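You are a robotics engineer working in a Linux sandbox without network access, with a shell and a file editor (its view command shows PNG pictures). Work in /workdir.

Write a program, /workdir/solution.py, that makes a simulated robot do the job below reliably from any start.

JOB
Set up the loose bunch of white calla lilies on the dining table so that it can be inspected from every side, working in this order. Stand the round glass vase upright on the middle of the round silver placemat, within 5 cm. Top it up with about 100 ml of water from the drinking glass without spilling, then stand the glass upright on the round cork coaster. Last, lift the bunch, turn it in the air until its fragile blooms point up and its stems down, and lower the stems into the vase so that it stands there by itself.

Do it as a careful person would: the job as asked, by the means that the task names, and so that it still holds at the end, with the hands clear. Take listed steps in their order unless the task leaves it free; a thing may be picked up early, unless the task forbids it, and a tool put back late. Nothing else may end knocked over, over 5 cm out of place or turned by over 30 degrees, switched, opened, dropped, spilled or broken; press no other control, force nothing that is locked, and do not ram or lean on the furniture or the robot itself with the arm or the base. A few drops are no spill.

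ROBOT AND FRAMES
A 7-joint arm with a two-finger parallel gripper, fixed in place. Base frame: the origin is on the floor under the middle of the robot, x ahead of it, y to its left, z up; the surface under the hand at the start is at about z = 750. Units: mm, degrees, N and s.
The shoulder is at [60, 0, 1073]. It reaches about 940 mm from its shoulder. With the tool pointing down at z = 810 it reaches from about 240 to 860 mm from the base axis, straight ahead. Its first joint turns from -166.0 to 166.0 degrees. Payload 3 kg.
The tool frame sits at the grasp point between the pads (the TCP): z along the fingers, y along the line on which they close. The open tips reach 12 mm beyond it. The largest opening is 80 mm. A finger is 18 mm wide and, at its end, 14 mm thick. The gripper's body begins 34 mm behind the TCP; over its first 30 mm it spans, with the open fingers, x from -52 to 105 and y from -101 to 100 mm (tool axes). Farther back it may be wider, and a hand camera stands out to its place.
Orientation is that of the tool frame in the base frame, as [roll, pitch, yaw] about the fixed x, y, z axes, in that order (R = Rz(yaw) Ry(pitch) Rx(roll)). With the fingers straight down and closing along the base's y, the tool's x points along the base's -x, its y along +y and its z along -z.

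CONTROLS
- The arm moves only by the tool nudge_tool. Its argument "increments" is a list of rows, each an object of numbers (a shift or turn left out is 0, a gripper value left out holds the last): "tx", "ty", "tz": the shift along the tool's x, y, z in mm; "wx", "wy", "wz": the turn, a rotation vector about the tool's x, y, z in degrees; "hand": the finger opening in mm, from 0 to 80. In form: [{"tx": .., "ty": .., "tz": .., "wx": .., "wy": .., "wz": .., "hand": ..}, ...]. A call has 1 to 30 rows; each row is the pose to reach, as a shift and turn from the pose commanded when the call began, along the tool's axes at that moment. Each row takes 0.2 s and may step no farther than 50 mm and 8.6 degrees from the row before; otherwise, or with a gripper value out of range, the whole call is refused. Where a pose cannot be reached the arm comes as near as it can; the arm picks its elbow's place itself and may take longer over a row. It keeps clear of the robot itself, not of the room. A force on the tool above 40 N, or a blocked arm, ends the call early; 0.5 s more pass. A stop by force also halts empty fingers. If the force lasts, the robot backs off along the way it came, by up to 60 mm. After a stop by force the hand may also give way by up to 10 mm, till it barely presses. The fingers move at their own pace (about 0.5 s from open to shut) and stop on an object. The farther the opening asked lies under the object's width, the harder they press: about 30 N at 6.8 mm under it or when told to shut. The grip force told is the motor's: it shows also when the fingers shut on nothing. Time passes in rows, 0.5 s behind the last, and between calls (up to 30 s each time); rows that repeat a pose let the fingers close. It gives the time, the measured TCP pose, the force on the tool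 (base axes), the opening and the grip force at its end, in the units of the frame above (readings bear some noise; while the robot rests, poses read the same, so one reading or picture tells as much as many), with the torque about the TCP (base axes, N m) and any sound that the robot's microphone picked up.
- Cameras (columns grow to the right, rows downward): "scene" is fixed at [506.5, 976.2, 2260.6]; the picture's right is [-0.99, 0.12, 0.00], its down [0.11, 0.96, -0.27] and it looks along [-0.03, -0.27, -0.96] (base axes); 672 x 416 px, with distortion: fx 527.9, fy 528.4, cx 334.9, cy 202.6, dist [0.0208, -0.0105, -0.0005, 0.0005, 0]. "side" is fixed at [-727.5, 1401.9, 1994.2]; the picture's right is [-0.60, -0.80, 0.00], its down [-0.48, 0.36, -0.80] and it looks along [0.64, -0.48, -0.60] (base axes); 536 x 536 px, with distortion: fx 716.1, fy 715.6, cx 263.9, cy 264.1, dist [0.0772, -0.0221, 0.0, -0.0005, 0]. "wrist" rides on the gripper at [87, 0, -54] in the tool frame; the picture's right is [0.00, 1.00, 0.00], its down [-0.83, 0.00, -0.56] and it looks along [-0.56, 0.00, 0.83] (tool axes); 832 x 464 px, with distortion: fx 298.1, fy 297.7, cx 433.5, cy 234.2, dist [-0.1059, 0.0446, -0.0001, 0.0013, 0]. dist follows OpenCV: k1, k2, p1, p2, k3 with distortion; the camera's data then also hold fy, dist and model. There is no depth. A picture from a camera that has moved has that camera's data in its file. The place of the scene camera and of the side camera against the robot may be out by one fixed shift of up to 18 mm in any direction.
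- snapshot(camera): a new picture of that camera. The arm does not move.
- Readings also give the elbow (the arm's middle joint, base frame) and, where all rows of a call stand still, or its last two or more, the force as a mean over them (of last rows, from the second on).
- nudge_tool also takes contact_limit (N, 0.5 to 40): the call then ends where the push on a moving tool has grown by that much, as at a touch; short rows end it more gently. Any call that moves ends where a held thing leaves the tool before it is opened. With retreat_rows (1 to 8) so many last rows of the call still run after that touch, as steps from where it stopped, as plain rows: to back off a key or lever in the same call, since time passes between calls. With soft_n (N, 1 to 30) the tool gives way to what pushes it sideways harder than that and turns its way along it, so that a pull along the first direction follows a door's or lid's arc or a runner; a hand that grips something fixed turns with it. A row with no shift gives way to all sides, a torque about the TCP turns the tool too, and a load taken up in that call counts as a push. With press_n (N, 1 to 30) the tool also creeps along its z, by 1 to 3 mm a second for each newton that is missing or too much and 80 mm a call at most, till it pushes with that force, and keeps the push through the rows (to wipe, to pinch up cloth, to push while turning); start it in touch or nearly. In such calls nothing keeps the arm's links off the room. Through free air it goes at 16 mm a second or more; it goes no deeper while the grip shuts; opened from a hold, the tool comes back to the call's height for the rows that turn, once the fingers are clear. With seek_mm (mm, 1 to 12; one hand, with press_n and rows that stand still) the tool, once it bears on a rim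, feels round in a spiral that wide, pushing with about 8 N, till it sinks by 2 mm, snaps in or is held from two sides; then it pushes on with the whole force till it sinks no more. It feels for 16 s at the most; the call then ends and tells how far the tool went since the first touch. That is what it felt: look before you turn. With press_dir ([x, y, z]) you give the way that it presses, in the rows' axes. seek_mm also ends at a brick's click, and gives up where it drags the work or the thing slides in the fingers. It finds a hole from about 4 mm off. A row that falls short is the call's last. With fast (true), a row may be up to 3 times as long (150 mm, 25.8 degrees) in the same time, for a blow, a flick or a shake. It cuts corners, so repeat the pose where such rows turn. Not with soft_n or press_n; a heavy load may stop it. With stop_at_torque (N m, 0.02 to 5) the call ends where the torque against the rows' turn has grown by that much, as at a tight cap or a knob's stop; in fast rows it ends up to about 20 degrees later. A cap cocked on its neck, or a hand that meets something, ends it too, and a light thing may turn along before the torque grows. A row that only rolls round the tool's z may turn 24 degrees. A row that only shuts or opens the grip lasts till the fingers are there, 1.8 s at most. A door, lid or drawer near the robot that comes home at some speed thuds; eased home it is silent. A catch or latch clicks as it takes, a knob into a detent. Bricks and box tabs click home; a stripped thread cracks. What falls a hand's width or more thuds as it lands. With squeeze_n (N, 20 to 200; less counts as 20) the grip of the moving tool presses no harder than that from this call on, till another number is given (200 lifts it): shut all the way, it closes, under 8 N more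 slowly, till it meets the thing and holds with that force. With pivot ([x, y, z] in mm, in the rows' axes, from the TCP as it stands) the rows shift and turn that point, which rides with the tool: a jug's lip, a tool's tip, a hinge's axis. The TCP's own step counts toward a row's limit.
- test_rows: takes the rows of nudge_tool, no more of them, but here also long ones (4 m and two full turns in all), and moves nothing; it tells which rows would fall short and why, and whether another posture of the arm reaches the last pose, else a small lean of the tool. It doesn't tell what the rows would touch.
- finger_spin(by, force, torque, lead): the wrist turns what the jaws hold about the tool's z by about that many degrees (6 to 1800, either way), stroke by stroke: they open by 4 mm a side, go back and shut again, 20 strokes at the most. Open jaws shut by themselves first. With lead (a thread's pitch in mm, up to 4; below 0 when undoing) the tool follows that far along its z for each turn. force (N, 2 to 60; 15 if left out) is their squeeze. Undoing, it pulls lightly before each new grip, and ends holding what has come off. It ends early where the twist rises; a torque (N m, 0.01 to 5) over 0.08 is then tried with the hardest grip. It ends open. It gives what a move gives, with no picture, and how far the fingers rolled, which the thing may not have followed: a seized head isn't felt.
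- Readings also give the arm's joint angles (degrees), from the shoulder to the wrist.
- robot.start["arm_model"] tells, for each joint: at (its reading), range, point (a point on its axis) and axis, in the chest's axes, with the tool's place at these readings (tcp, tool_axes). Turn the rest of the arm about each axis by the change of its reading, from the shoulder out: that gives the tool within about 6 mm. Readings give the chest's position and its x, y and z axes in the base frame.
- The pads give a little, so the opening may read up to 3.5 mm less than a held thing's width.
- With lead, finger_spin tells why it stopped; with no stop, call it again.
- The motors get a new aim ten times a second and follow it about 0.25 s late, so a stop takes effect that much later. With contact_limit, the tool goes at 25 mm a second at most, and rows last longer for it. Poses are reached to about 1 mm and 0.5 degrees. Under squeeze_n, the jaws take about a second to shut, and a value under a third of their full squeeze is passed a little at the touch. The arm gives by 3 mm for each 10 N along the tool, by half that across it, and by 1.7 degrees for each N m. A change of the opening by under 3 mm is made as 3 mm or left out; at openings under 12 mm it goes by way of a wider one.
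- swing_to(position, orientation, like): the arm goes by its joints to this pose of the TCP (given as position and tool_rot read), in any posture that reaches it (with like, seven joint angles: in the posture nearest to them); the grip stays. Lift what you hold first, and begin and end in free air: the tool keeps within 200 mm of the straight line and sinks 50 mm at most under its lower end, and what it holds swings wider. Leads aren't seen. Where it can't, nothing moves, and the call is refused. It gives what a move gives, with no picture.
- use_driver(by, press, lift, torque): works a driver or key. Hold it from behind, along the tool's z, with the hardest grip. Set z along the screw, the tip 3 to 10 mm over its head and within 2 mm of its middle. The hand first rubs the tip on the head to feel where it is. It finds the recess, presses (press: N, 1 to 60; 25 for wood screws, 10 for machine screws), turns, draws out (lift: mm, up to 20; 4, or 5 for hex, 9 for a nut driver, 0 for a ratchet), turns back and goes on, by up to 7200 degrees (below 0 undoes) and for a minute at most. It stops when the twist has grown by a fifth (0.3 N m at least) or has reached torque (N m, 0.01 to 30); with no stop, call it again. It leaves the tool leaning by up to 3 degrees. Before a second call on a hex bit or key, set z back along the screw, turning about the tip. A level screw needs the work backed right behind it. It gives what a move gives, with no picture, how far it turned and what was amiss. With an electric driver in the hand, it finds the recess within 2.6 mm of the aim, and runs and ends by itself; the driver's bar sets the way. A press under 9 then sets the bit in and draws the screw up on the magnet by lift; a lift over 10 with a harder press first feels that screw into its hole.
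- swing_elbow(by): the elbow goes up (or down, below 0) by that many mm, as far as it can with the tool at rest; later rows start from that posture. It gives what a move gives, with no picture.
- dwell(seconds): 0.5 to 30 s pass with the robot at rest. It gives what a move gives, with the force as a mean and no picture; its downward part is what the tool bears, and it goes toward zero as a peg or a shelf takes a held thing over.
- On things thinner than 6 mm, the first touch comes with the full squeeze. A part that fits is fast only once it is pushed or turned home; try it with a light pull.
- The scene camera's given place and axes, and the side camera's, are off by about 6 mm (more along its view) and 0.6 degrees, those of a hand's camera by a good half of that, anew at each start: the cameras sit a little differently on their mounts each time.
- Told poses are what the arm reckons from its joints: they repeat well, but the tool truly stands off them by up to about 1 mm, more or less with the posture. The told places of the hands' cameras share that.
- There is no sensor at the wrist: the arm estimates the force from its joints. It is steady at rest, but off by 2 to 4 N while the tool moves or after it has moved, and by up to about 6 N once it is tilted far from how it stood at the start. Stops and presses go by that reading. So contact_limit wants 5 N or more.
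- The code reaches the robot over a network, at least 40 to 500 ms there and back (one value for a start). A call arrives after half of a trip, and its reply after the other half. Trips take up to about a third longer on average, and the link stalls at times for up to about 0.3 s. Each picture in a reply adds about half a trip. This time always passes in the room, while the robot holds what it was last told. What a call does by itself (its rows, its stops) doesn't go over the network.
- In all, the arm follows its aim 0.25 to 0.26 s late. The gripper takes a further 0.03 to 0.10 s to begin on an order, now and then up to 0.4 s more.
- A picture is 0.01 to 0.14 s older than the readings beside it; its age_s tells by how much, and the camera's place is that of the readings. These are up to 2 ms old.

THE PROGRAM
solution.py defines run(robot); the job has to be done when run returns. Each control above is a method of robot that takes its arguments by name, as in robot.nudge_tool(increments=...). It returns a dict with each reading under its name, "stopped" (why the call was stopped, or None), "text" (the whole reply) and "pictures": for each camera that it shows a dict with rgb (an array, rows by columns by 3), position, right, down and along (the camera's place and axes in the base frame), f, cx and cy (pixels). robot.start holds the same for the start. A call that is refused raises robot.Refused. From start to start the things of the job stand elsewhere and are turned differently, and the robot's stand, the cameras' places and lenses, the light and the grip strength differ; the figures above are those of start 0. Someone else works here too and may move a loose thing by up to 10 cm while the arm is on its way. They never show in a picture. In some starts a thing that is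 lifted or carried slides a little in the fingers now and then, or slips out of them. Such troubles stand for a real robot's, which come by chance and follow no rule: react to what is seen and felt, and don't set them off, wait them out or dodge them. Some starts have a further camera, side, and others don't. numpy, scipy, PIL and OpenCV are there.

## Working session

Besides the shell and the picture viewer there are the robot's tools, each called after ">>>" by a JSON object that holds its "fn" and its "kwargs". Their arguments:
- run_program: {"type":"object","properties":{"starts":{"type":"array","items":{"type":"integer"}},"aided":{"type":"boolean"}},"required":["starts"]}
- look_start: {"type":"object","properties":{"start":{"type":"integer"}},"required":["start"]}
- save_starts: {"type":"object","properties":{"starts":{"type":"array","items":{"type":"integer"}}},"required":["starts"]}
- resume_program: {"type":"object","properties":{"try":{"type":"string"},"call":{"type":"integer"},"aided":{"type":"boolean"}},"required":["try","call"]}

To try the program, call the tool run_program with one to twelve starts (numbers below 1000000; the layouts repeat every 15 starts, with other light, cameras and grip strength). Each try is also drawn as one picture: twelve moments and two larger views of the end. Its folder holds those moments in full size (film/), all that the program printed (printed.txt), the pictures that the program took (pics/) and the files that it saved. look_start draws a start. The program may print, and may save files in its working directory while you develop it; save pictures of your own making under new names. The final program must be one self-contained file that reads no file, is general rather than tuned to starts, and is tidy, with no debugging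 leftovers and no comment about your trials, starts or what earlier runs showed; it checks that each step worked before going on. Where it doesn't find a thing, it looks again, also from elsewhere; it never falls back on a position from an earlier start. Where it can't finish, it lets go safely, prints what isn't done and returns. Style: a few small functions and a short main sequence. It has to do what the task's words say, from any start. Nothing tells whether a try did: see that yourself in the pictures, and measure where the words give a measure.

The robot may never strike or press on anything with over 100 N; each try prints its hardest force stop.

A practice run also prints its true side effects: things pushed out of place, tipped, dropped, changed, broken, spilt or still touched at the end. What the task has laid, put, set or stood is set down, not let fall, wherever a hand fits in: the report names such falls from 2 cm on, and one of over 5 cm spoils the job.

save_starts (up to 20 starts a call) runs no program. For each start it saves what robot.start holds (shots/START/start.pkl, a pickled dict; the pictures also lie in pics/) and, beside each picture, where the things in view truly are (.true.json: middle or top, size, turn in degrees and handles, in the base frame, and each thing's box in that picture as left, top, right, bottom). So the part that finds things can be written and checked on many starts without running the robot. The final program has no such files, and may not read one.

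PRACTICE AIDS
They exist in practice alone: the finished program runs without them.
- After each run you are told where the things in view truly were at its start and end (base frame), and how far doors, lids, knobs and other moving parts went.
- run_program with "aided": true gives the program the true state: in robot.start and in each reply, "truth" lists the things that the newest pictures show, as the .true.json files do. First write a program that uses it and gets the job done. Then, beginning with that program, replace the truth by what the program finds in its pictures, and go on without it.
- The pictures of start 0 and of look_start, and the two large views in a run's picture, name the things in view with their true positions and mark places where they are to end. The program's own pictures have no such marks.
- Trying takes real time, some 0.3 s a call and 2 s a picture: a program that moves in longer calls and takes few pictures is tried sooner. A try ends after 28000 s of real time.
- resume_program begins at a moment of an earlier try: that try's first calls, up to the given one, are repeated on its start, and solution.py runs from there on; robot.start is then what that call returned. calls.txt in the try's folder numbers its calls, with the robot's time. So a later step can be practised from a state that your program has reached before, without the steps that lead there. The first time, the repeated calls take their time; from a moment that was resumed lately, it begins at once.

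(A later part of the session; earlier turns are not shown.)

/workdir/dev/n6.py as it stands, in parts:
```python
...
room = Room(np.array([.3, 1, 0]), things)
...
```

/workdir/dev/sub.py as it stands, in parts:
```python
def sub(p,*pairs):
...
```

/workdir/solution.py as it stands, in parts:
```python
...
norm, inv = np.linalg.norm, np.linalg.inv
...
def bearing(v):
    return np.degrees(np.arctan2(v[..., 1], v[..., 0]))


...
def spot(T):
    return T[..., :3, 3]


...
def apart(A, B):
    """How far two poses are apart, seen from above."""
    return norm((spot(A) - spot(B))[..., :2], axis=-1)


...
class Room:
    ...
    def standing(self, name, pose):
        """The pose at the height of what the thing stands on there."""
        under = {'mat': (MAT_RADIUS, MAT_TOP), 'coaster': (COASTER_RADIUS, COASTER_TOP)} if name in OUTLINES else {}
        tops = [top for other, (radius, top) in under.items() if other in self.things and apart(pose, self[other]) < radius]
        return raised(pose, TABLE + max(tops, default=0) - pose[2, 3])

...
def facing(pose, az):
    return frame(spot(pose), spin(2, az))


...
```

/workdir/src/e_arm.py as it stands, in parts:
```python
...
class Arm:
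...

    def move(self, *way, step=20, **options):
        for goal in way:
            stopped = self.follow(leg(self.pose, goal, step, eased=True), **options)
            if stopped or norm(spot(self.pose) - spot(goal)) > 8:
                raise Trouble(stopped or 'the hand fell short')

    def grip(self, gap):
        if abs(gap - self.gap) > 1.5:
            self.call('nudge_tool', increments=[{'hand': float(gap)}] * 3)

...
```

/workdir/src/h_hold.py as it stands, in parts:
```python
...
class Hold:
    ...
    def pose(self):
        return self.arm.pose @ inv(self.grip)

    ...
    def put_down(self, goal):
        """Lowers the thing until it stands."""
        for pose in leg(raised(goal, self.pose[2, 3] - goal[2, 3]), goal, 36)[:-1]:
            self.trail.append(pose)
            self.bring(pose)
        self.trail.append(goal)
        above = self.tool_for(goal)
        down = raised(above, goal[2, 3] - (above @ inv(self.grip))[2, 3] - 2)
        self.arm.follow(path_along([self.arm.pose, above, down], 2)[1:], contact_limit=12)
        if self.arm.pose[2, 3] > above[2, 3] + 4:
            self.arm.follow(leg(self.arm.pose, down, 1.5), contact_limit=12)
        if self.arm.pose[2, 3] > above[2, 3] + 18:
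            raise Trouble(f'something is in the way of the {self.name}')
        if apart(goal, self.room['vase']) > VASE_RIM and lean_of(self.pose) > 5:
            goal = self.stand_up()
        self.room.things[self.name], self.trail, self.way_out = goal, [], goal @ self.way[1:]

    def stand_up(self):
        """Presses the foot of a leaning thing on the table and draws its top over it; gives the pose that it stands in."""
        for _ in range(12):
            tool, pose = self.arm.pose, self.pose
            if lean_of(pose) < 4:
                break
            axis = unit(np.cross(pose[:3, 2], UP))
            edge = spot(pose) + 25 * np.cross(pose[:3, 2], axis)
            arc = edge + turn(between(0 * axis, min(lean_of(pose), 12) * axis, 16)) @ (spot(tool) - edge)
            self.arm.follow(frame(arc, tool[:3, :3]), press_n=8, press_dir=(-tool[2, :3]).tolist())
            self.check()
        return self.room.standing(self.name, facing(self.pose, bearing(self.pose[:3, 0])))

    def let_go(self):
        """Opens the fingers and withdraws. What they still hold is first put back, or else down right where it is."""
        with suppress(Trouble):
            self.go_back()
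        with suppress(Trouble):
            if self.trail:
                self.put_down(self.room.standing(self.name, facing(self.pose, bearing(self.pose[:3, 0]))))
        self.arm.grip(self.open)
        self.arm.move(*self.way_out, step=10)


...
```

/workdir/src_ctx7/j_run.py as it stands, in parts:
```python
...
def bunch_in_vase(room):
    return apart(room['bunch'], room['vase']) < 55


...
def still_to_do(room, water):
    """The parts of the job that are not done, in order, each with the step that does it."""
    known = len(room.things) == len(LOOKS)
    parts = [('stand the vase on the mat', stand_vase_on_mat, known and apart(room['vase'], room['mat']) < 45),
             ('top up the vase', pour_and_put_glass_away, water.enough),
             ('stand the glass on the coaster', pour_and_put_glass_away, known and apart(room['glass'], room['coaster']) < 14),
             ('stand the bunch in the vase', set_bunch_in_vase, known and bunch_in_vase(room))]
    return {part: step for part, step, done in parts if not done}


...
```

```bash
cd /workdir && cp -r src src_ctx8 && python3 - <<'EOF'
exec(open('/workdir/dev/sub.py').read())
sub('e_arm.py',
("def move(self, *way, step=20, **options):","def move(self, *way, step=20, slack=8, **options):"),
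("norm(spot(self.pose) - spot(goal)) > 8:","norm(spot(self.pose) - spot(goal)) > slack:"))
sub('h_hold.py',
("""            if self.trail:
                self.put_down(self.room.standing(self.name, facing(self.pose, bearing(self.pose[:3, 0]))))
        self.arm.grip(self.open)
        self.arm.move(*self.way_out, step=10)
""","""            if self.trail:
                self.put_down(self.trail[0] if len(self.trail) < 3 else self.standing_here())
        self.arm.grip(self.open)
        self.arm.move(*self.way_out, step=10, slack=60)
"""),
("""            goal = self.stand_up()
""","""            self.stand_up()
            goal = self.standing_here()
"""),
('''draws its top over it; gives the pose that it stands in."""''','''draws its top over it."""'''),
("""        return self.room.standing(self.name, facing(self.pose, bearing(self.pose[:3, 0])))
""","""
    def standing_here(self):
        return self.room.standing(self.name, facing(self.pose, bearing(self.pose[:3, 0])))
"""))
sub('j_run.py',
("""    parts = [('stand the vase on the mat', stand_vase_on_mat, known and apart(room['vase'], room['mat']) < 45),
""","""    seated = known and bunch_in_vase(room)
    parts = [('stand the vase on the mat', stand_vase_on_mat, known and apart(room['vase'], room['mat']) < (50 if seated else 45)),
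"""),
("set_bunch_in_vase, known and bunch_in_vase(room))]","set_bunch_in_vase, seated)]"))
EOF
grep -n "follow\|stopped" src/e_arm.py; grep -n "short" runs/044_start22/trace.txt runs/044_start22/printed.txt | head; sh build.sh src/z_log.py; python3 -c "import ast;ast.parse(open('solution.py').read())"
```

```text
30:    def follow(self, path, **options):
31:        """Runs through the poses; tells why it was stopped, if it was."""
35:            if self.state['stopped']:
36:                return self.state['stopped']
40:            stopped = self.follow(leg(self.pose, goal, step, eased=True), **options)
41:            if stopped or norm(spot(self.pose) - spot(goal)) > slack:
42:                raise Trouble(stopped or 'the hand fell short')
55:            if self.state['stopped']:
56:                raise Trouble(self.state['stopped'])
runs/044_start22/printed.txt:1:trouble the hand fell short
```

>>> {"fn": "run_program", "kwargs": {"starts": [45,46,47,48,49,50,51,52,53,54,55,57]}}

```text
start 45: the program ran to its end; ended at 322 s after 222 calls; force stops 0; side effects: none; picture: runs/045_start45/film.png
truly, at the start (base frame, mm): glass vase middle [310.0, 500.0, 805.0], turned -90.0 degrees; round placemat middle [616.0, 484.0, 751.0], turned -90.0 degrees; drinking glass middle [178.0, 259.0, 805.0], turned -179.0 degrees; cork coaster middle [136.0, 401.0, 753.0], turned -156.0 degrees; calla lily bunch middle [399.0, 842.0, 903.0], turned -90.0 degrees; glass vase top [310.0, 500.0, 757.0], turned -90.0 degrees
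truly, at the end (base frame, mm): glass vase middle [617.0, 451.0, 806.0], turned -114.0 degrees; round placemat middle [616.0, 484.0, 751.0], turned -90.0 degrees; drinking glass middle [138.0, 403.0, 811.0], turned -178.0 degrees; cork coaster middle [136.0, 401.0, 753.0], turned -156.0 degrees; calla lily bunch middle [617.0, 464.0, 911.0], turned -74.0 degrees; glass vase top [617.0, 451.0, 759.0], turned -114.0 degrees
truly, parts that move: dial turns from 0 (shut) to 355 (open) degrees: 0 at the start, 0 to 0 on the way, 0 at the end; caps lock key slides from 0 (shut) to 2 (open) mm: -0 at the start, -0 to -0 on the way, -0 at the end; left shift key slides from 0 (shut) to 2 (open) mm: -0 at the start, -0 to -0 on the way, -0 at the end; A key slides from 0 (shut) to 2 (open) mm: -0 at the start, -0 to -0 on the way, -0 at the end; control key slides from 0 (shut) to 2 (open) mm: -0 at the start, -0 to -0 on the way, -0 at the end; laptop lid turns from 0 (shut) to 105 (open) degrees: 101.5 at the start, 101.5 to 101.5 on the way, 101.5 at the end; S key slides from 0 (shut) to 2 (open) mm: -0 at the start, -0 to -0 on the way, -0 at the end; function key slides from 0 (shut) to 2 (open) mm: -0 at the start, -0 to -0 on the way, -0 at the end
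Done; 98 ml went into the vase.
water [146, 47] slip {'vase': '0mm 0°', 'glass': '1mm 0°', 'bunch': '0mm 5°'} pics 86

start 46: the program ran to its end; ended at 389 s after 217 calls; force stops 0; side effects: none; picture: runs/045_start46/film.png
truly, at the start (base frame, mm): glass vase middle [260.0, 550.0, 805.0], turned -90.0 degrees; round placemat middle [566.0, 534.0, 751.0], turned -90.0 degrees; drinking glass middle [262.0, 411.0, 805.0], turned 7.0 degrees; cork coaster middle [93.0, 424.0, 753.0], turned 134.0 degrees; calla lily bunch middle [349.0, 892.0, 903.0], turned -90.0 degrees; glass vase top [260.0, 550.0, 757.0], turned -90.0 degrees
truly, at the end (base frame, mm): glass vase middle [571.0, 503.0, 806.0], turned -116.0 degrees; round placemat middle [566.0, 534.0, 751.0], turned -90.0 degrees; drinking glass middle [104.0, 421.0, 811.0], turned 4.0 degrees; cork coaster middle [93.0, 424.0, 753.0], turned 134.0 degrees; calla lily bunch middle [574.0, 518.0, 911.0], turned -70.0 degrees
truly, parts that move: dial turns from 0 (shut) to 355 (open) degrees: 0 at the start, 0 to 0 on the way, 0 at the end; tab key slides from 0 (shut) to 2 (open) mm: -0 at the start, -0 to -0 on the way, -0 at the end; caps lock key slides from 0 (shut) to 2 (open) mm: -0 at the start, -0 to -0 on the way, -0 at the end; left shift key slides from 0 (shut) to 2 (open) mm: -0 at the start, -0 to -0 on the way, -0 at the end; A key slides from 0 (shut) to 2 (open) mm: -0 at the start, -0 to -0 on the way, -0 at the end; control key slides from 0 (shut) to 2 (open) mm: -0 at the start, -0 to -0 on the way, -0 at the end; laptop lid turns from 0 (shut) to 105 (open) degrees: 101.5 at the start, 101.5 to 101.5 on the way, 101.5 at the end; S key slides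 from 0 (shut) to 2 (open) mm: -0 at the start, -0 to -0 on the way, -0 at the end
Done; 106 ml went into the vase.
water [136, 30] slip {'vase': '0mm 0°', 'glass': '9mm 4°', 'bunch': '0mm 9°'} pics 87

start 47: the program ran to its end; ended at 454 s after 253 calls; force stops 0; side effects: none; picture: runs/045_start47/film.png
truly, at the start (base frame, mm): glass vase middle [210.0, 500.0, 805.0], turned -90.0 degrees; round placemat middle [516.0, 484.0, 751.0], turned -90.0 degrees; drinking glass middle [44.0, 427.0, 805.0], turned -70.0 degrees; cork coaster middle [120.0, 286.0, 753.0], turned -64.0 degrees; calla lily bunch middle [299.0, 842.0, 903.0], turned -90.0 degrees; glass vase top [210.0, 500.0, 757.0], turned -90.0 degrees
truly, at the end (base frame, mm): glass vase middle [509.0, 451.0, 806.0], turned -118.0 degrees; round placemat middle [516.0, 484.0, 751.0], turned -90.0 degrees; drinking glass middle [123.0, 287.0, 811.0], turned -70.0 degrees; cork coaster middle [120.0, 286.0, 753.0], turned -64.0 degrees; calla lily bunch middle [502.0, 465.0, 911.0], turned -69.0 degrees; glass vase top [509.0, 451.0, 759.0], turned -118.0 degrees
truly, parts that move: dial turns from 0 (shut) to 355 (open) degrees: 0 at the start, 0 to 0 on the way, 0 at the end; escape key slides from 0 (shut) to 2 (open) mm: -0 at the start, -0 to -0 on the way, -0 at the end; grave key slides from 0 (shut) to 2 (open) mm: -0 at the start, -0 to -0 on the way, -0 at the end; dim key slides from 0 (shut) to 2 (open) mm: -0 at the start, -0 to -0 on the way, -0 at the end; 1 key slides from 0 (shut) to 2 (open) mm: -0 at the start, -0 to -0 on the way, -0 at the end; tab key slides from 0 (shut) to 2 (open) mm: -0 at the start, -0 to -0 on the way, -0 at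 the end; bright key slides from 0 (shut) to 2 (open) mm: -0 at the start, -0 to -0 on the way, -0 at the end; 2 key slides from 0 (shut) to 2 (open) mm: -0 at the start, -0 to -0 on the way, -0 at the end
Done; 97 ml went into the vase.
water [141, 44] slip {'vase': '0mm 0°', 'glass': '1mm 0°', 'bunch': '0mm 4°'} pics 100

start 48: the program ran to its end; ended at 349 s after 220 calls; force stops 0; side effects: none; picture: runs/045_start48/film.png
truly, at the start (base frame, mm): glass vase middle [310.0, 500.0, 805.0], turned -90.0 degrees; round placemat middle [616.0, 484.0, 751.0], turned -90.0 degrees; drinking glass middle [257.0, 369.0, 805.0], turned -83.0 degrees; cork coaster middle [107.0, 312.0, 753.0], turned 43.0 degrees; calla lily bunch middle [399.0, 842.0, 903.0], turned -90.0 degrees; glass vase top [310.0, 500.0, 757.0], turned -90.0 degrees; dial middle [-40.0, 310.0, 798.0], turned to 0.0 degrees (shut 0.0, open 355.0); water jug middle [-270.0, 370.0, 855.0], turned 110.0 degrees; kitchen timer middle [-40.0, 310.0, 767.0], turned 180.0 degrees; mobile phone middle [-50.0, 425.0, 754.0], turned -159.0 degrees; pen middle [-20.0, 535.0, 755.0], turned 12.0 degrees
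truly, at the end (base frame, mm): glass vase middle [616.0, 450.0, 806.0], turned -115.0 degrees; round placemat middle [616.0, 484.0, 751.0], turned -90.0 degrees; drinking glass middle [106.0, 315.0, 811.0], turned -83.0 degrees; cork coaster middle [107.0, 312.0, 753.0], turned 43.0 degrees; calla lily bunch middle [614.0, 462.0, 911.0], turned -74.0 degrees; glass vase top [616.0, 450.0, 759.0], turned -115.0 degrees; dial middle [-40.0, 310.0, 798.0], turned to 0.0 degrees (shut 0.0, open 355.0); kitchen timer middle [-40.0, 310.0, 767.0], turned 180.0 degrees; mobile phone middle [-50.0, 425.0, 754.0], turned -159.0 degrees; pen middle [-20.0, 535.0, 755.0], turned 12.0 degrees; water jug middle [-270.0, 370.0, 855.0], turned 110.0 degrees; notebook middle [-40.0, 680.0, 756.0], turned -170.0 degrees
truly, parts that move: dial turns from 0 (shut) to 355 (open) degrees: 0 at the start, 0 to 0 on the way, 0 at the end; escape key slides from 0 (shut) to 2 (open) mm: -0 at the start, -0 to -0 on the way, -0 at the end; grave key slides from 0 (shut) to 2 (open) mm: -0 at the start, -0 to -0 on the way, -0 at the end; dim key slides from 0 (shut) to 2 (open) mm: -0 at the start, -0 to -0 on the way, -0 at the end; 1 key slides from 0 (shut) to 2 (open) mm: -0 at the start, -0 to -0 on the way, -0 at the end; tab key slides from 0 (shut) to 2 (open) mm: -0 at the start, -0 to -0 on the way, -0 at the end; bright key slides from 0 (shut) to 2 (open) mm: -0 at the start, -0 to -0 on the way, -0 at the end; 2 key slides from 0 (shut) to 2 (open) mm: -0 at the start, -0 to -0 on the way, -0 at the end
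Done; 103 ml went into the vase.
water [138, 34] slip {'vase': '0mm 0°', 'glass': '0mm 1°', 'bunch': '0mm 6°'} pics 87

start 49: the program ran to its end; ended at 529 s after 350 calls; force stops 0; side effects: none; picture: runs/045_start49/film.png
truly, at the start (base frame, mm): glass vase middle [210.0, 500.0, 805.0], turned -90.0 degrees; round placemat middle [516.0, 484.0, 751.0], turned -90.0 degrees; drinking glass middle [199.0, 349.0, 805.0], turned -82.0 degrees; cork coaster middle [33.0, 465.0, 753.0], turned -82.0 degrees; calla lily bunch middle [299.0, 842.0, 903.0], turned -90.0 degrees; glass vase top [210.0, 500.0, 757.0], turned -90.0 degrees
truly, at the end (base frame, mm): glass vase middle [512.0, 445.0, 806.0], turned -69.0 degrees; round placemat middle [517.0, 482.0, 751.0], turned -90.0 degrees; drinking glass middle [34.0, 465.0, 811.0], turned -81.0 degrees; cork coaster middle [33.0, 465.0, 753.0], turned -82.0 degrees; calla lily bunch middle [367.0, 728.0, 903.0], turned -81.0 degrees; glass vase top [512.0, 445.0, 759.0], turned -69.0 degrees
truly, parts that move: dial turns from 0 (shut) to 355 (open) degrees: 0 at the start, 0 to 0 on the way, 0 at the end; escape key slides from 0 (shut) to 2 (open) mm: -0 at the start, -0 to -0 on the way, -0 at the end; grave key slides from 0 (shut) to 2 (open) mm: -0 at the start, -0 to -0 on the way, -0 at the end; dim key slides from 0 (shut) to 2 (open) mm: -0 at the start, -0 to -0 on the way, -0 at the end; 1 key slides from 0 (shut) to 2 (open) mm: -0 at the start, -0 to -0 on the way, -0 at the end; tab key slides from 0 (shut) to 2 (open) mm: -0 at the start, -0 to -0 on the way, -0 at the end; bright key slides from 0 (shut) to 2 (open) mm: -0 at the start, -0 to -0 on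 the way, -0 at the end; 2 key slides from 0 (shut) to 2 (open) mm: -0 at the start, -0 to -0 on the way, -0 at the end
Trying again: the bunch has slipped in the fingers.
Trying again: there is no clear way.
Trying again: there is no clear way.
Trying again: there is no clear way.
Trying again: there is no clear way.
Trying again: there is no clear way.
Trying again: there is no clear way.
Trying again: there is no clear way.
Trying again: there is no clear way.
Not done: stand the bunch in the vase
water [156, 59] slip {'vase': '0mm 0°', 'glass': '2mm 4°', 'bunch': '9mm 9°'} pics 131

start 50: the program ran to its end; ended at 447 s after 306 calls; force stops 0; side effects: none; picture: runs/045_start50/film.png
truly, at the start (base frame, mm): glass vase middle [500.0, -160.0, 805.0], turned 180.0 degrees; round placemat middle [484.0, -466.0, 751.0], turned 180.0 degrees; drinking glass middle [354.0, -152.0, 805.0], turned 58.0 degrees; cork coaster middle [341.0, 45.0, 753.0], turned 174.0 degrees; calla lily bunch middle [842.0, -249.0, 903.0], turned 180.0 degrees; glass vase top [500.0, -160.0, 757.0], turned 180.0 degrees; dial middle [310.0, 190.0, 798.0], turned to 0.0 degrees (shut 0.0, open 355.0)
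truly, at the end (base frame, mm): glass vase middle [447.0, -467.0, 806.0], turned 149.0 degrees; round placemat middle [484.0, -466.0, 751.0], turned 180.0 degrees; drinking glass middle [343.0, 43.0, 811.0], turned 101.0 degrees; cork coaster middle [341.0, 45.0, 753.0], turned 174.0 degrees; calla lily bunch middle [457.0, -460.0, 912.0], turned -152.0 degrees; glass vase top [447.0, -467.0, 759.0], turned 149.0 degrees; dial middle [310.0, 190.0, 798.0], turned to 0.0 degrees (shut 0.0, open 355.0); mobile phone middle [425.0, 200.0, 754.0], turned 111.0 degrees; pen middle [535.0, 170.0, 755.0], turned -78.0 degrees; kitchen timer middle [310.0, 190.0, 767.0], turned 90.0 degrees; notebook middle [680.0, 190.0, 756.0], turned 100.0 degrees; water jug middle [370.0, 420.0, 855.0], turned 20.0 degrees
truly, parts that move: dial turns from 0 (shut) to 355 (open) degrees: 0 at the start, 0 to 0 on the way, 0 at the end; escape key slides from 0 (shut) to 2 (open) mm: -0 at the start, -0 to -0 on the way, -0 at the end; grave key slides from 0 (shut) to 2 (open) mm: -0 at the start, -0 to -0 on the way, -0 at the end; dim key slides from 0 (shut) to 2 (open) mm: -0 at the start, -0 to -0 on the way, -0 at the end; 1 key slides from 0 (shut) to 2 (open) mm: -0 at the start, -0 to -0 on the way, -0 at the end; tab key slides from 0 (shut) to 2 (open) mm: -0 at the start, -0 to -0 on the way, -0 at the end; bright key slides from 0 (shut) to 2 (open) mm: -0 at the start, -0 to -0 on the way, -0 at the end; 2 key slides from 0 (shut) to 2 (open) mm: -0 at the start, -0 to -0 on the way, -0 at the end
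Trying again: the glass has slipped in the fingers.
Done; 105 ml went into the vase.
water [139, 139, 34] slip {'vase': '0mm 0°', 'glass': '1mm 0°', 'bunch': '0mm 8°'} pics 115

start 51: the program ran to its end; ended at 414 s after 216 calls; force stops 0; side effects: none; picture: runs/045_start51/film.png
truly, at the start (base frame, mm): glass vase middle [260.0, 500.0, 805.0], turned -90.0 degrees; round placemat middle [566.0, 484.0, 751.0], turned -90.0 degrees; drinking glass middle [264.0, 275.0, 805.0], turned -97.0 degrees; cork coaster middle [119.0, 475.0, 753.0], turned 91.0 degrees; calla lily bunch middle [349.0, 842.0, 903.0], turned -90.0 degrees; glass vase top [260.0, 500.0, 757.0], turned -90.0 degrees
truly, at the end (base frame, mm): glass vase middle [571.0, 451.0, 806.0], turned -116.0 degrees; round placemat middle [566.0, 484.0, 751.0], turned -90.0 degrees; drinking glass middle [122.0, 475.0, 811.0], turned -106.0 degrees; cork coaster middle [119.0, 475.0, 753.0], turned 91.0 degrees; calla lily bunch middle [564.0, 466.0, 911.0], turned -65.0 degrees; glass vase top [571.0, 451.0, 759.0], turned -116.0 degrees
truly, parts that move: dial turns from 0 (shut) to 355 (open) degrees: 0 at the start, 0 to 0 on the way, 0 at the end; grave key slides from 0 (shut) to 2 (open) mm: -0 at the start, -0 to -0 on the way, -0 at the end; 1 key slides from 0 (shut) to 2 (open) mm: -0 at the start, -0 to -0 on the way, -0 at the end; tab key slides from 0 (shut) to 2 (open) mm: -0 at the start, -0 to -0 on the way, -0 at the end; 2 key slides from 0 (shut) to 2 (open) mm: -0 at the start, -0 to -0 on the way, -0 at the end; caps lock key slides from 0 (shut) to 2 (open) mm: -0 at the start, -0 to -0 on the way, -0 at the end; Q key slides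 from 0 (shut) to 2 (open) mm: -0 at the start, -0 to -0 on the way, -0 at the end; 3 key slides from 0 (shut) to 2 (open) mm: -0 at the start, -0 to -0 on the way, -0 at the end
Done; 101 ml went into the vase.
water [145, 44] slip {'vase': '0mm 0°', 'glass': '6mm 2°', 'bunch': '0mm 4°'} pics 85

start 52: the program ran to its end; ended at 743 s after 436 calls; force stops 0; side effects: none; picture: runs/045_start52/film.png
truly, at the start (base frame, mm): glass vase middle [210.0, 500.0, 805.0], turned -90.0 degrees; round placemat middle [516.0, 484.0, 751.0], turned -90.0 degrees; drinking glass middle [58.0, 333.0, 805.0], turned -18.0 degrees; cork coaster middle [30.0, 477.0, 753.0], turned -11.0 degrees; calla lily bunch middle [299.0, 842.0, 903.0], turned -90.0 degrees; glass vase top [210.0, 500.0, 757.0], turned -90.0 degrees
truly, at the end (base frame, mm): glass vase middle [510.0, 447.0, 806.0], turned -99.0 degrees; round placemat middle [516.0, 484.0, 751.0], turned -90.0 degrees; drinking glass middle [37.0, 474.0, 811.0], turned -25.0 degrees; cork coaster middle [30.0, 477.0, 753.0], turned -11.0 degrees; calla lily bunch middle [513.0, 457.0, 912.0], turned -76.0 degrees; glass vase top [510.0, 447.0, 759.0], turned -99.0 degrees
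truly, parts that move: dial turns from 0 (shut) to 355 (open) degrees: 0 at the start, 0 to 0 on the way, 0 at the end; escape key slides from 0 (shut) to 2 (open) mm: -0 at the start, -0 to -0 on the way, -0 at the end; grave key slides from 0 (shut) to 2 (open) mm: -0 at the start, -0 to -0 on the way, -0 at the end; dim key slides from 0 (shut) to 2 (open) mm: -0 at the start, -0 to -0 on the way, -0 at the end; 1 key slides from 0 (shut) to 2 (open) mm: -0 at the start, -0 to -0 on the way, -0 at the end; tab key slides from 0 (shut) to 2 (open) mm: -0 at the start, -0 to -0 on the way, -0 at the end; bright key slides from 0 (shut) to 2 (open) mm: -0 at the start, -0 to -0 on the way, -0 at the end; 2 key slides from 0 (shut) to 2 (open) mm: -0 at the start, -0 to -0 on the way, -0 at the end
Trying again: the glass has slipped in the fingers.
Trying again: the glass has slipped in the fingers.
Trying again: the bunch has slipped in the fingers.
Trying again: the bunch has slipped in the fingers.
Done; 103 ml went into the vase.
water [137, 137, 34] slip {'vase': '0mm 0°', 'glass': '3mm 0°', 'bunch': '2mm 4°'} pics 160

start 53: the program ran to its end; ended at 336 s after 222 calls; force stops 0; side effects: none; picture: runs/045_start53/film.png
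truly, at the start (base frame, mm): glass vase middle [260.0, 500.0, 805.0], turned -90.0 degrees; round placemat middle [566.0, 484.0, 751.0], turned -90.0 degrees; drinking glass middle [254.0, 293.0, 805.0], turned -105.0 degrees; cork coaster middle [79.0, 346.0, 753.0], turned 18.0 degrees; calla lily bunch middle [349.0, 842.0, 903.0], turned -90.0 degrees; glass vase top [260.0, 500.0, 757.0], turned -90.0 degrees
truly, at the end (base frame, mm): glass vase middle [562.0, 448.0, 806.0], turned -117.0 degrees; round placemat middle [566.0, 484.0, 751.0], turned -90.0 degrees; drinking glass middle [79.0, 346.0, 811.0], turned -105.0 degrees; cork coaster middle [79.0, 346.0, 753.0], turned 18.0 degrees; calla lily bunch middle [555.0, 462.0, 911.0], turned -71.0 degrees; glass vase top [562.0, 448.0, 759.0], turned -117.0 degrees
truly, parts that move: dial turns from 0 (shut) to 355 (open) degrees: 0 at the start, 0 to 0 on the way, 0 at the end; escape key slides from 0 (shut) to 2 (open) mm: -0 at the start, -0 to -0 on the way, -0 at the end; grave key slides from 0 (shut) to 2 (open) mm: -0 at the start, -0 to -0 on the way, -0 at the end; dim key slides from 0 (shut) to 2 (open) mm: -0 at the start, -0 to -0 on the way, -0 at the end; 1 key slides from 0 (shut) to 2 (open) mm: -0 at the start, -0 to -0 on the way, -0 at the end; tab key slides from 0 (shut) to 2 (open) mm: -0 at the start, -0 to -0 on the way, -0 at the end; bright key slides from 0 (shut) to 2 (open) mm: -0 at the start, -0 to -0 on the way, -0 at the end; 2 key slides from 0 (shut) to 2 (open) mm: -0 at the start, -0 to -0 on the way, -0 at the end
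Done; 95 ml went into the vase.
water [138, 42] slip {'vase': '0mm 0°', 'glass': '2mm 0°', 'bunch': '0mm 5°'} pics 87

start 54: the program ran to its end; ended at 329 s after 215 calls; force stops 0; side effects: none; picture: runs/045_start54/film.png
truly, at the start (base frame, mm): glass vase middle [260.0, 500.0, 805.0], turned -90.0 degrees; round placemat middle [566.0, 484.0, 751.0], turned -90.0 degrees; drinking glass middle [259.0, 362.0, 805.0], turned -43.0 degrees; cork coaster middle [84.0, 404.0, 753.0], turned -136.0 degrees; calla lily bunch middle [349.0, 842.0, 903.0], turned -90.0 degrees; glass vase top [260.0, 500.0, 757.0], turned -90.0 degrees; dial middle [-90.0, 310.0, 798.0], turned to 0.0 degrees (shut 0.0, open 355.0)
truly, at the end (base frame, mm): glass vase middle [567.0, 454.0, 806.0], turned -116.0 degrees; round placemat middle [566.0, 484.0, 751.0], turned -90.0 degrees; drinking glass middle [84.0, 402.0, 811.0], turned -47.0 degrees; cork coaster middle [84.0, 404.0, 753.0], turned -136.0 degrees; calla lily bunch middle [564.0, 467.0, 911.0], turned -64.0 degrees; glass vase top [567.0, 454.0, 759.0], turned -116.0 degrees
truly, parts that move: dial turns from 0 (shut) to 355 (open) degrees: 0 at the start, 0 to 0 on the way, 0 at the end; escape key slides from 0 (shut) to 2 (open) mm: -0 at the start, -0 to -0 on the way, -0 at the end; grave key slides from 0 (shut) to 2 (open) mm: -0 at the start, -0 to -0 on the way, -0 at the end; dim key slides from 0 (shut) to 2 (open) mm: -0 at the start, -0 to -0 on the way, -0 at the end; 1 key slides from 0 (shut) to 2 (open) mm: -0 at the start, -0 to -0 on the way, -0 at the end; tab key slides from 0 (shut) to 2 (open) mm: -0 at the start, -0 to -0 on the way, -0 at the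 end; bright key slides from 0 (shut) to 2 (open) mm: -0 at the start, -0 to -0 on the way, -0 at the end; 2 key slides from 0 (shut) to 2 (open) mm: -0 at the start, -0 to -0 on the way, -0 at the end
Done; 102 ml went into the vase.
water [138, 36] slip {'vase': '0mm 0°', 'glass': '2mm 1°', 'bunch': '0mm 8°'} pics 87

start 55: the program ran to its end; ended at 381 s after 220 calls; force stops 0; side effects: none; picture: runs/045_start55/film.png
truly, at the start (base frame, mm): glass vase middle [500.0, -160.0, 805.0], turned 180.0 degrees; round placemat middle [484.0, -466.0, 751.0], turned -180.0 degrees; drinking glass middle [326.0, -155.0, 805.0], turned 18.0 degrees; cork coaster middle [388.0, 12.0, 753.0], turned -42.0 degrees; calla lily bunch middle [842.0, -249.0, 903.0], turned 180.0 degrees; glass vase top [500.0, -160.0, 757.0], turned 180.0 degrees
truly, at the end (base frame, mm): glass vase middle [450.0, -470.0, 806.0], turned 150.0 degrees; round placemat middle [484.0, -466.0, 751.0], turned 180.0 degrees; drinking glass middle [387.0, 10.0, 811.0], turned 18.0 degrees; cork coaster middle [388.0, 12.0, 753.0], turned -42.0 degrees; calla lily bunch middle [463.0, -467.0, 911.0], turned -155.0 degrees; glass vase top [450.0, -470.0, 759.0], turned 150.0 degrees; pen middle [535.0, 170.0, 755.0], turned -78.0 degrees; notebook middle [680.0, 190.0, 756.0], turned 100.0 degrees; mobile phone middle [425.0, 200.0, 754.0], turned 111.0 degrees; dial middle [310.0, 190.0, 798.0], turned to 0.0 degrees (shut 0.0, open 355.0)
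truly, parts that move: dial turns from 0 (shut) to 355 (open) degrees: 0 at the start, 0 to 0 on the way, 0 at the end; escape key slides from 0 (shut) to 2 (open) mm: -0 at the start, -0 to -0 on the way, -0 at the end; grave key slides from 0 (shut) to 2 (open) mm: -0 at the start, -0 to -0 on the way, -0 at the end; dim key slides from 0 (shut) to 2 (open) mm: -0 at the start, -0 to -0 on the way, -0 at the end; 1 key slides from 0 (shut) to 2 (open) mm: -0 at the start, -0 to -0 on the way, -0 at the end; tab key slides from 0 (shut) to 2 (open) mm: -0 at the start, -0 to -0 on the way, -0 at the end; bright key slides from 0 (shut) to 2 (open) mm: -0 at the start, -0 to -0 on the way, -0 at the end; 2 key slides from 0 (shut) to 2 (open) mm: -0 at the start, -0 to -0 on the way, -0 at the end
Done; 103 ml went into the vase.
water [155, 53] slip {'vase': '0mm 0°', 'glass': '2mm 0°', 'bunch': '0mm 5°'} pics 87

start 57: the program ran to its end; ended at 734 s after 416 calls; force stops 0; side effects: none; picture: runs/045_start57/film.png
truly, at the start (base frame, mm): glass vase middle [750.0, 160.0, 805.0], turned 0.0 degrees; round placemat middle [766.0, 466.0, 751.0], turned 0.0 degrees; drinking glass middle [944.0, -27.0, 805.0], turned 171.0 degrees; cork coaster middle [828.0, -59.0, 753.0], turned -165.0 degrees; calla lily bunch middle [408.0, 249.0, 903.0], turned 0.0 degrees; glass vase top [750.0, 160.0, 757.0], turned 0.0 degrees
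truly, at the end (base frame, mm): glass vase middle [757.0, 430.0, 806.0], turned 18.0 degrees; round placemat middle [766.0, 466.0, 751.0], turned 0.0 degrees; drinking glass middle [827.0, -60.0, 811.0], turned -144.0 degrees; cork coaster middle [828.0, -59.0, 753.0], turned -165.0 degrees; calla lily bunch middle [400.0, 259.0, 903.0], turned 18.0 degrees; glass vase top [757.0, 430.0, 759.0], turned 18.0 degrees; laptop lid middle [495.0, 671.0, 872.0], turned to 101.5 degrees (shut 0.0, open 105.0)
truly, parts that move: dial turns from 0 (shut) to 355 (open) degrees: 0 at the start, 0 to 0 on the way, 0 at the end; escape key slides from 0 (shut) to 2 (open) mm: -0 at the start, -0 to -0 on the way, -0 at the end; grave key slides from 0 (shut) to 2 (open) mm: -0 at the start, -0 to -0 on the way, -0 at the end; dim key slides from 0 (shut) to 2 (open) mm: -0 at the start, -0 to -0 on the way, -0 at the end; 1 key slides from 0 (shut) to 2 (open) mm: -0 at the start, -0 to -0 on the way, -0 at the end; tab key slides from 0 (shut) to 2 (open) mm: -0 at the start, -0 to -0 on the way, -0 at the end; bright key slides from 0 (shut) to 2 (open) mm: -0 at the start, -0 to -0 on the way, -0 at the end; 2 key slides from 0 (shut) to 2 (open) mm: -0 at the start, -0 to -0 on the way, -0 at the end
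Trying again: the bunch has slipped in the fingers.
Trying again: the bunch has slipped in the fingers.
Trying again: the bunch is no longer where it was.
Trying again: the bunch is no longer where it was.
Trying again: the bunch is no longer where it was.
Trying again: the bunch is no longer where it was.
Trying again: the bunch is no longer where it was.
Trying again: the bunch is no longer where it was.
Trying again: the bunch is no longer where it was.
Trying again: the bunch is no longer where it was.
Not done: stand the bunch in the vase
water [146, 51] slip {'vase': '0mm 0°', 'glass': '1mm 0°', 'bunch': '3mm 14°'} pics 151
```

```bash
cd /workdir; cat runs/045_start49/trace.txt | grep -v "refine\|locate" | sed -n '/travel.*122/,$p' | cut -c1-200 | head -70
```

```text
travel t 251.2 best 8.6 az -90 grip [ 47.  40. 122.] [ 31.   0.  29. 129. 145.  42.  49.]
  again pic 69 bu [296. 828. 750.]
  again pic 70 bu [296. 828. 750.]
  again pic 71 bu [296. 830. 750.]
  again pic 72 bu [296. 828. 750.]
  again pic 73 bu [297. 827. 750.]
   held bunch t 270 call 184 pic 74 [ 47.   39.5 122. ] swing [ 4. -3.  1.] tilt 1.4 low -1 N 32.8
  best_of 5.3 cpu 1
   held bunch t 272 call 186 pic 75 [ 47.   39.5 122. ] swing [ 4. -2.  1.] tilt 0.7 low 22 N 33.2
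   held bunch t 275 call 188 pic 76 [ 46.   42.3 129.9] swing [  0.4 -45.1  -2.5] tilt 41.8 low 66 N 32.9
   held bunch t 280 call 190 pic 77 [ 46.   42.3 129.9] swing [  0.8 -45.1  -1.6] tilt 38.4 low 43 N 33.4
   held bunch t 282 call 192 pic 78 [ 45.9  42.6 130.8] swing [  0.8 -45.1  -1.6] tilt 38.3 low 45 N 32.9
STOP bunch 286.5 stopped in row 18: the force on the tool changed by as much as was asked; the commanded po [299. 874. 908.] [-3.2, 0.4, 3.6]
   held bunch t 290 call 195 pic 79 [ 45.9  42.6 130.8] swing [  1.2 -45.1  -0.6] tilt 37.5 low 20 N 32.8
   held bunch t 295 call 197 pic 80 [ 45.9  42.6 130.8] swing [  1.2 -45.1  -0.6] tilt 37.8 low 21 N 32.8
   held bunch t 299 call 199 pic 81 [ 45.9  42.6 130.8] swing [  1.2 -45.1  -0.6] tilt 37.3 low 20 N 33.6
   held bunch t 303 call 201 pic 82 [ 45.9  42.6 130.8] swing [  2.9 -41.1   0.8] tilt 32.9 low 18 N 33.3
   held bunch t 307 call 203 pic 83 [ 45.9  42.6 130.8] swing [  2.9 -32.1   0.6] tilt 24.6 low 13 N 32.9
   held bunch t 312 call 205 pic 84 [ 45.9  42.6 130.8] swing [  4.4 -25.    2.1] tilt 17.4 low 7 N 33.3
   held bunch t 316 call 207 pic 85 [ 45.9  42.6 130.8] swing [  5.5 -15.    1.5] tilt 7.5 low 1 N 33.0
   held bunch t 320 call 209 pic 86 [ 45.9  42.6 130.8] swing [ 4.2 -8.2 -1.7] tilt 2.7 low -3 N 32.9
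bunch put_down t 320.4 az -90 off [  80.9 -115.2   -0.7] [-4.5, 2.5, 5.6]
survey t 344.1 pic 89 ma [515. 478. 750.] co [ 32. 463. 750.] va [605. 344. 752.] gl [ 32. 463. 756.] cpu 1
survey t 350.0 pic 91 bu [366. 713. 750.] cpu 1
travel t 358.2 best 29.8 az 32 grip [  0.   0. 105.] [-20.  18.  56. 112. -17.  60. -48.]
  again pic 92 va [606. 345. 752.]
  again pic 93 va [606. 345. 752.]
  again pic 94 va [607. 345. 752.]
   held vase t 376 call 242 pic 94 [  0.   0. 105.] swing [ 0.  0. -0.] tilt 0.1 low 2 N 0.0
   held vase t 377 call 243 pic 94 [  0.   0. 105.] swing [ 0.  0. -0.] tilt 0.1 low 18 N 0.1
   held vase t 379 call 244 pic 94 [  0.   0. 105.] swing [ 0.  0. -0.] tilt 0.2 low 19 N 0.0
   held vase t 381 call 245 pic 94 [  0.   0. 105.] swing [ 0.  0. -0.] tilt 0.2 low 19 N 0.1
   held vase t 383 call 246 pic 94 [  0.   0. 105.] swing [ 0.  0. -0.] tilt 0.1 low 18 N 0.1
vase put_down t 385.8 az 45 off [0.3 0.1 0.3] [-0.1, -0.8, -0.3]
survey t 403.4 pic 97 ma [518. 484. 750.] co [ 37. 464. 750.] va [514. 446. 752.] gl [ 33. 464. 756.] cpu 1
survey t 407.8 pic 99 bu [367. 714. 750.] cpu 1
swing off [-9.  0.  9. -0. -0.  0.  0.]
survey t 418.3 pic 102 ma [516. 480. 750.] co [ 36. 463. 750.] va [514. 445. 752.] gl [ 33. 465. 756.] cpu 1
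survey t 423.9 pic 104 bu [367. 714. 750.] cpu 2
survey t 431.9 pic 106 ma [518. 479. 750.] co [ 36. 464. 750.] va [514. 445. 752.] gl [ 34. 464. 756.] cpu 1
survey t 439.8 pic 108 bu [367. 714. 750.] cpu 1
survey t 450.2 pic 110 ma [518. 480. 750.] co [ 37. 464. 750.] va [514. 445. 752.] gl [ 33. 465. 756.] cpu 1
survey t 457.0 pic 112 bu [367. 714. 750.] cpu 1
swing off [-7. -0.  8.  0. -0. -0.  0.]
survey t 467.7 pic 115 ma [516. 481. 750.] co [ 36. 463. 750.] va [514. 445. 752.] gl [ 33. 464. 756.] cpu 1
survey t 475.9 pic 117 bu [367. 714. 750.] cpu 2
swing off [-14.   0.  14.   0.  -1.  -0.   1.]
swing off [-7. -0.  7. -0. -0.  0.  0.]
survey t 488.1 pic 120 ma [518. 480. 750.] co [ 37. 463. 750.] va [513. 445. 752.] gl [ 34. 465. 756.] cpu 1
survey t 496.5 pic 122 bu [367. 714. 750.] cpu 1
survey t 510.5 pic 125 ma [516. 482. 750.] co [ 34. 464. 750.] va [513. 445. 752.] gl [ 33. 465. 756.] cpu 1
survey t 516.0 pic 127 bu [367. 715. 750.] cpu 1
survey t 523.8 pic 129 ma [519. 482. 750.] co [ 37. 464. 750.] va [514. 445. 752.] gl [ 33. 464. 756.] cpu 1
survey t 528.3 pic 131 bu [367. 716. 750.] cpu 1
```

View /workdir/runs/045_start49/film.png

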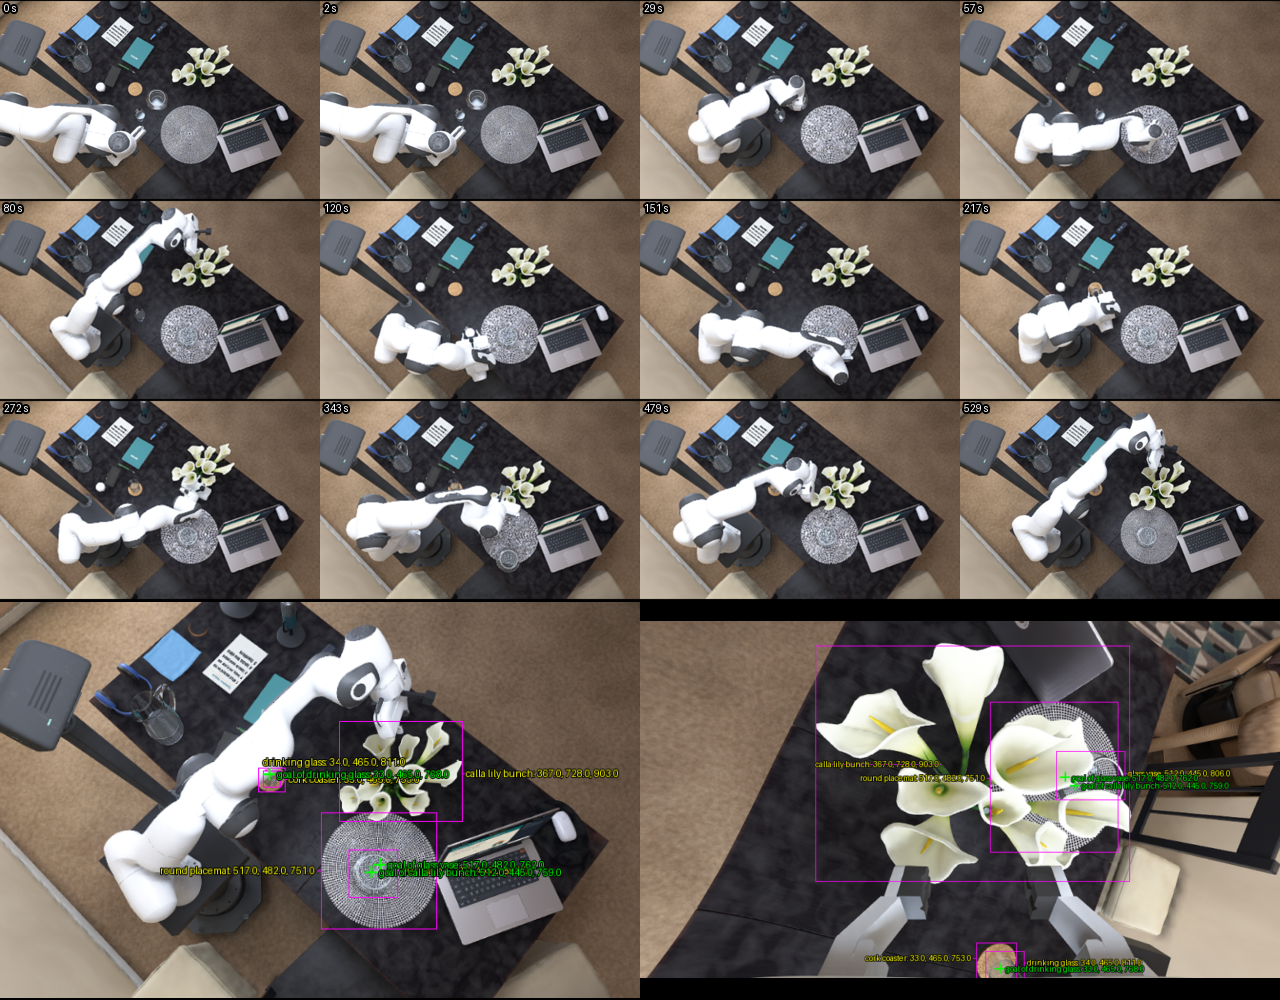

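```bash
cd /workdir && cat runs/045_start57/trace.txt | sed -n '/travel.*12[23]\.\]/,$p' | cut -c1-200 | head -120
```

```text
travel t 282.0 best 3.1 az 0 grip [-16.  52. 123.] [  60.   27.   16.   89.  -53.  117. -186.]
   refine bunch [419. 248. 750.] 0.92
  again pic 64 bu [421. 248. 750.]
   refine bunch [421. 251. 750.] 0.85
  again pic 65 bu [420. 248. 750.]
   refine bunch [421. 266. 750.] 0.81
  again pic 66 bu [420. 250. 750.]
   refine bunch [422. 256. 750.] 0.95
  again pic 67 bu [421. 257. 750.]
   refine bunch [422. 254. 750.] 0.92
  again pic 68 bu [422. 254. 750.]
   held bunch t 303 call 177 pic 69 [-16.   52.  124.9] swing [-1. -0. -0.] tilt 0.4 low -1 N 34.7
  best_of 1.8 cpu 1
   held bunch t 306 call 179 pic 70 [-16.2  52.  125.8] swing [-2.  3. -1.] tilt 2.3 low 16 N 35.1
   held bunch t 309 call 181 pic 71 [-16.2  52.  125.8] swing [-2.  4. -1.] tilt 1.1 low 78 N 34.9
   held bunch t 312 call 183 pic 72 [-16.2  52.  125.8] swing [-3.  4. -1.] tilt 0.3 low 138 N 34.8
   held bunch t 316 call 185 pic 73 [-16.5  52.  126.7] swing [-3.  3. -1.] tilt 0.7 low 138 N 35.1
   held bunch t 319 call 187 pic 74 [-16.8  52.1 127.6] swing [-3.  4. -1.] tilt 1.5 low 137 N 35.3
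   held bunch t 323 call 189 pic 75 [-16.8  52.1 127.6] swing [-4.   3.  -1.1] tilt 1.0 low 139 N 35.1
   held bunch t 327 call 191 pic 76 [-16.8  52.1 127.6] swing [-3.  5. -1.] tilt 2.9 low 136 N 34.7
   held bunch t 330 call 193 pic 77 [-16.8  52.1 127.6] swing [-4.  4. -1.] tilt 0.6 low 81 N 35.2
   held bunch t 334 call 195 pic 78 [-16.8  52.1 127.6] swing [-4.  5. -1.] tilt 1.8 low 21 N 34.9
bunch put_down t 338.3 az 1 off [-0.7 -4.1 -0. ] [3.6, 0.2, -3.7]
   locate mat 2 [766. 462. 750.] 0.76
   locate coaster 2 [826. -56. 750.] 0.61
   locate vase 2 [757. 432. 752.] 0.86
   locate glass 2 [825. -61. 756.] 0.39
   locate glass 3 [826. -60. 756.] 0.47
survey t 360.8 pic 81 ma [766. 462. 750.] co [826. -56. 750.] va [757. 432. 752.] gl [826. -60. 756.] cpu 1
   locate bunch 2 [420. 252. 750.] 0.86
survey t 365.5 pic 83 bu [420. 252. 750.] cpu 1
travel t 370.7 best 3.9 az 2 grip [-16.  52. 123.] [  56.   27.   23.   91.  -55.  118. -185.]
   refine bunch [418. 251. 750.] 0.92
  again pic 84 bu [419. 252. 750.]
   refine bunch [419. 254. 750.] 0.85
  again pic 85 bu [419. 252. 750.]
   refine bunch [420. 271. 750.] 0.79
  again pic 86 bu [420. 254. 750.]
   refine bunch [422. 259. 750.] 0.93
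  again pic 87 bu [421. 262. 750.]
   refine bunch [421. 258. 750.] 0.91
  again pic 88 bu [421. 261. 750.]
   held bunch t 390 call 228 pic 89 [-16.2  52.  125.8] swing [ 0. -0.  0.] tilt 0.0 low -3 N 34.6
  best_of 2.0 cpu 1
   held bunch t 392 call 230 pic 90 [-16.2  52.  125.8] swing [ 0. -0.  0.] tilt 0.5 low 19 N 35.5
   held bunch t 396 call 232 pic 91 [-16.2  52.  125.8] swing [ 0. -0.  0.] tilt 0.5 low 78 N 34.7
   held bunch t 399 call 234 pic 92 [-16.2  52.  125.8] swing [-10.  22.  -2.] tilt 18.8 low 127 N 35.4
   held bunch t 402 call 236 pic 93 [-16.2  52.  125.8] swing [-10.  22.  -2.] tilt 16.0 low 89 N 35.0
   held bunch t 406 call 238 pic 94 [-16.2  52.  125.8] swing [-10.  22.  -2.] tilt 15.6 low 32 N 34.7
STOP bunch 411.5 stopped in row 19: the force on the tool changed by as much as was asked; the commanded po [400. 272. 890.] [4.5, -0.2, 0.4]
   held bunch t 416 call 241 pic 95 [-16.2  52.  125.8] swing [-10.  22.  -2.] tilt 14.6 low -4 N 35.2
   held bunch t 420 call 243 pic 96 [-16.2  52.  125.8] swing [-15.1   3.6  -0.6] tilt 4.6 low -1 N 35.2
   held bunch t 425 call 245 pic 97 [-16.2  52.  125.8] swing [-12.2   7.4   1. ] tilt 1.0 low -3 N 35.4
bunch put_down t 424.8 az 4 off [-18.3   4.9  -3.7] [3.7, -0.4, 4.4]
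   locate mat 2 [764. 466. 750.] 0.74
   locate coaster 2 [826. -56. 750.] 0.62
   locate vase 2 [757. 433. 752.] 0.74
   locate glass 2 [825. -60. 756.] 0.39
   locate glass 3 [826. -59. 756.] 0.52
survey t 450.1 pic 100 ma [764. 466. 750.] co [826. -56. 750.] va [757. 433. 752.] gl [826. -59. 756.] cpu 1
   locate bunch 2 [414. 262. 750.] 0.75
survey t 459.3 pic 102 bu [414. 262. 750.] cpu 1
travel t 469.7 best 6.9 az 17 grip [-16.  52. 123.] [  71.   13.   12.  110.  -54.  105. -188.]
   refine bunch [412. 262. 750.] 0.83
  again pic 103 bu [413. 262. 750.]
   refine bunch [404. 285. 750.] 0.79
   locate mat 2 [767. 467. 750.] 0.93
   locate coaster 2 [826. -55. 750.] 0.63
   locate vase 2 [757. 434. 752.] 0.66
   locate glass 2 [826. -60. 756.] 0.43
survey t 488.9 pic 106 ma [767. 467. 750.] co [826. -55. 750.] va [757. 434. 752.] gl [826. -60. 756.] cpu 1
   locate bunch 2 [413. 263. 750.] 0.76
survey t 495.2 pic 108 bu [413. 263. 750.] cpu 1
travel t 505.0 best 6.8 az 17 grip [-16.  52. 123.] [  71.   13.   12.  109.  -54.  105. -187.]
   refine bunch [413. 261. 750.] 0.84
  again pic 109 bu [413. 262. 750.]
   refine bunch [404. 285. 750.] 0.80
   locate mat 2 [766. 466. 750.] 0.85
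   locate coaster 2 [827. -55. 750.] 0.62
   locate vase 2 [757. 434. 752.] 0.75
   locate glass 2 [826. -60. 756.] 0.38
   locate glass 3 [826. -59. 756.] 0.55
survey t 527.5 pic 113 ma [766. 466. 750.] co [827. -55. 750.] va [757. 434. 752.] gl [826. -59. 756.] cpu 1
swing off [-6. -0.  6. -0.  1.  0. -1.]
   locate bunch 2 [415. 263. 750.] 0.73
survey t 533.4 pic 115 bu [415. 263. 750.] cpu 1
travel t 541.2 best 6.9 az 17 grip [-16.  52. 123.] [  73.   13.    9.  110.  -54.  104. -188.]
   refine bunch [412. 261. 750.] 0.84
  again pic 116 bu [414. 261. 750.]
   refine bunch [408. 279. 750.] 0.80
  again pic 117 bu [414. 261. 750.]
   refine bunch [405. 288. 750.] 0.76
   locate mat 2 [766. 468. 750.] 0.77
   locate coaster 2 [826. -55. 750.] 0.61
   locate vase 2 [758. 435. 752.] 0.65
   locate glass 2 [826. -59. 756.] 0.52
survey t 563.4 pic 120 ma [766. 468. 750.] co [826. -55. 750.] va [758. 435. 752.] gl [826. -59. 756.] cpu 1
   locate bunch 2 [414. 263. 750.] 0.75
survey t 570.5 pic 122 bu [414. 263. 750.] cpu 1
travel t 577.8 best 6.7 az 17 grip [-16.  52. 123.] [  73.   13.    9.  109.  -54.  105. -188.]
   refine bunch [412. 261. 750.] 0.84
  again pic 123 bu [413. 261. 750.]
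   refine bunch [405. 282. 750.] 0.79
   locate mat 2 [768. 468. 750.] 0.81
   locate coaster 2 [826. -56. 750.] 0.60
   locate vase 2 [757. 434. 752.] 0.67
   locate glass 2 [825. -60. 756.] 0.37
   locate glass 3 [826. -59. 756.] 0.59
survey t 598.5 pic 127 ma [768. 468. 750.] co [826. -56. 750.] va [757. 434. 752.] gl [826. -59. 756.] cpu 1
   locate bunch 2 [414. 263. 750.] 0.77
survey t 604.5 pic 129 bu [414. 263. 750.] cpu 1
travel t 611.2 best 6.9 az 17 grip [-16.  52. 123.] [  72.   13.   10.  110.  -54.  104. -188.]
   refine bunch [412. 261. 750.] 0.84
  again pic 130 bu [414. 262. 750.]
   refine bunch [405. 283. 750.] 0.80
   locate mat 2 [766. 464. 750.] 0.89
   locate coaster 2 [826. -54. 750.] 0.54
   locate vase 2 [756. 432. 752.] 0.53
   locate glass 2 [825. -60. 756.] 0.34
   locate glass 3 [826. -59. 756.] 0.55
```

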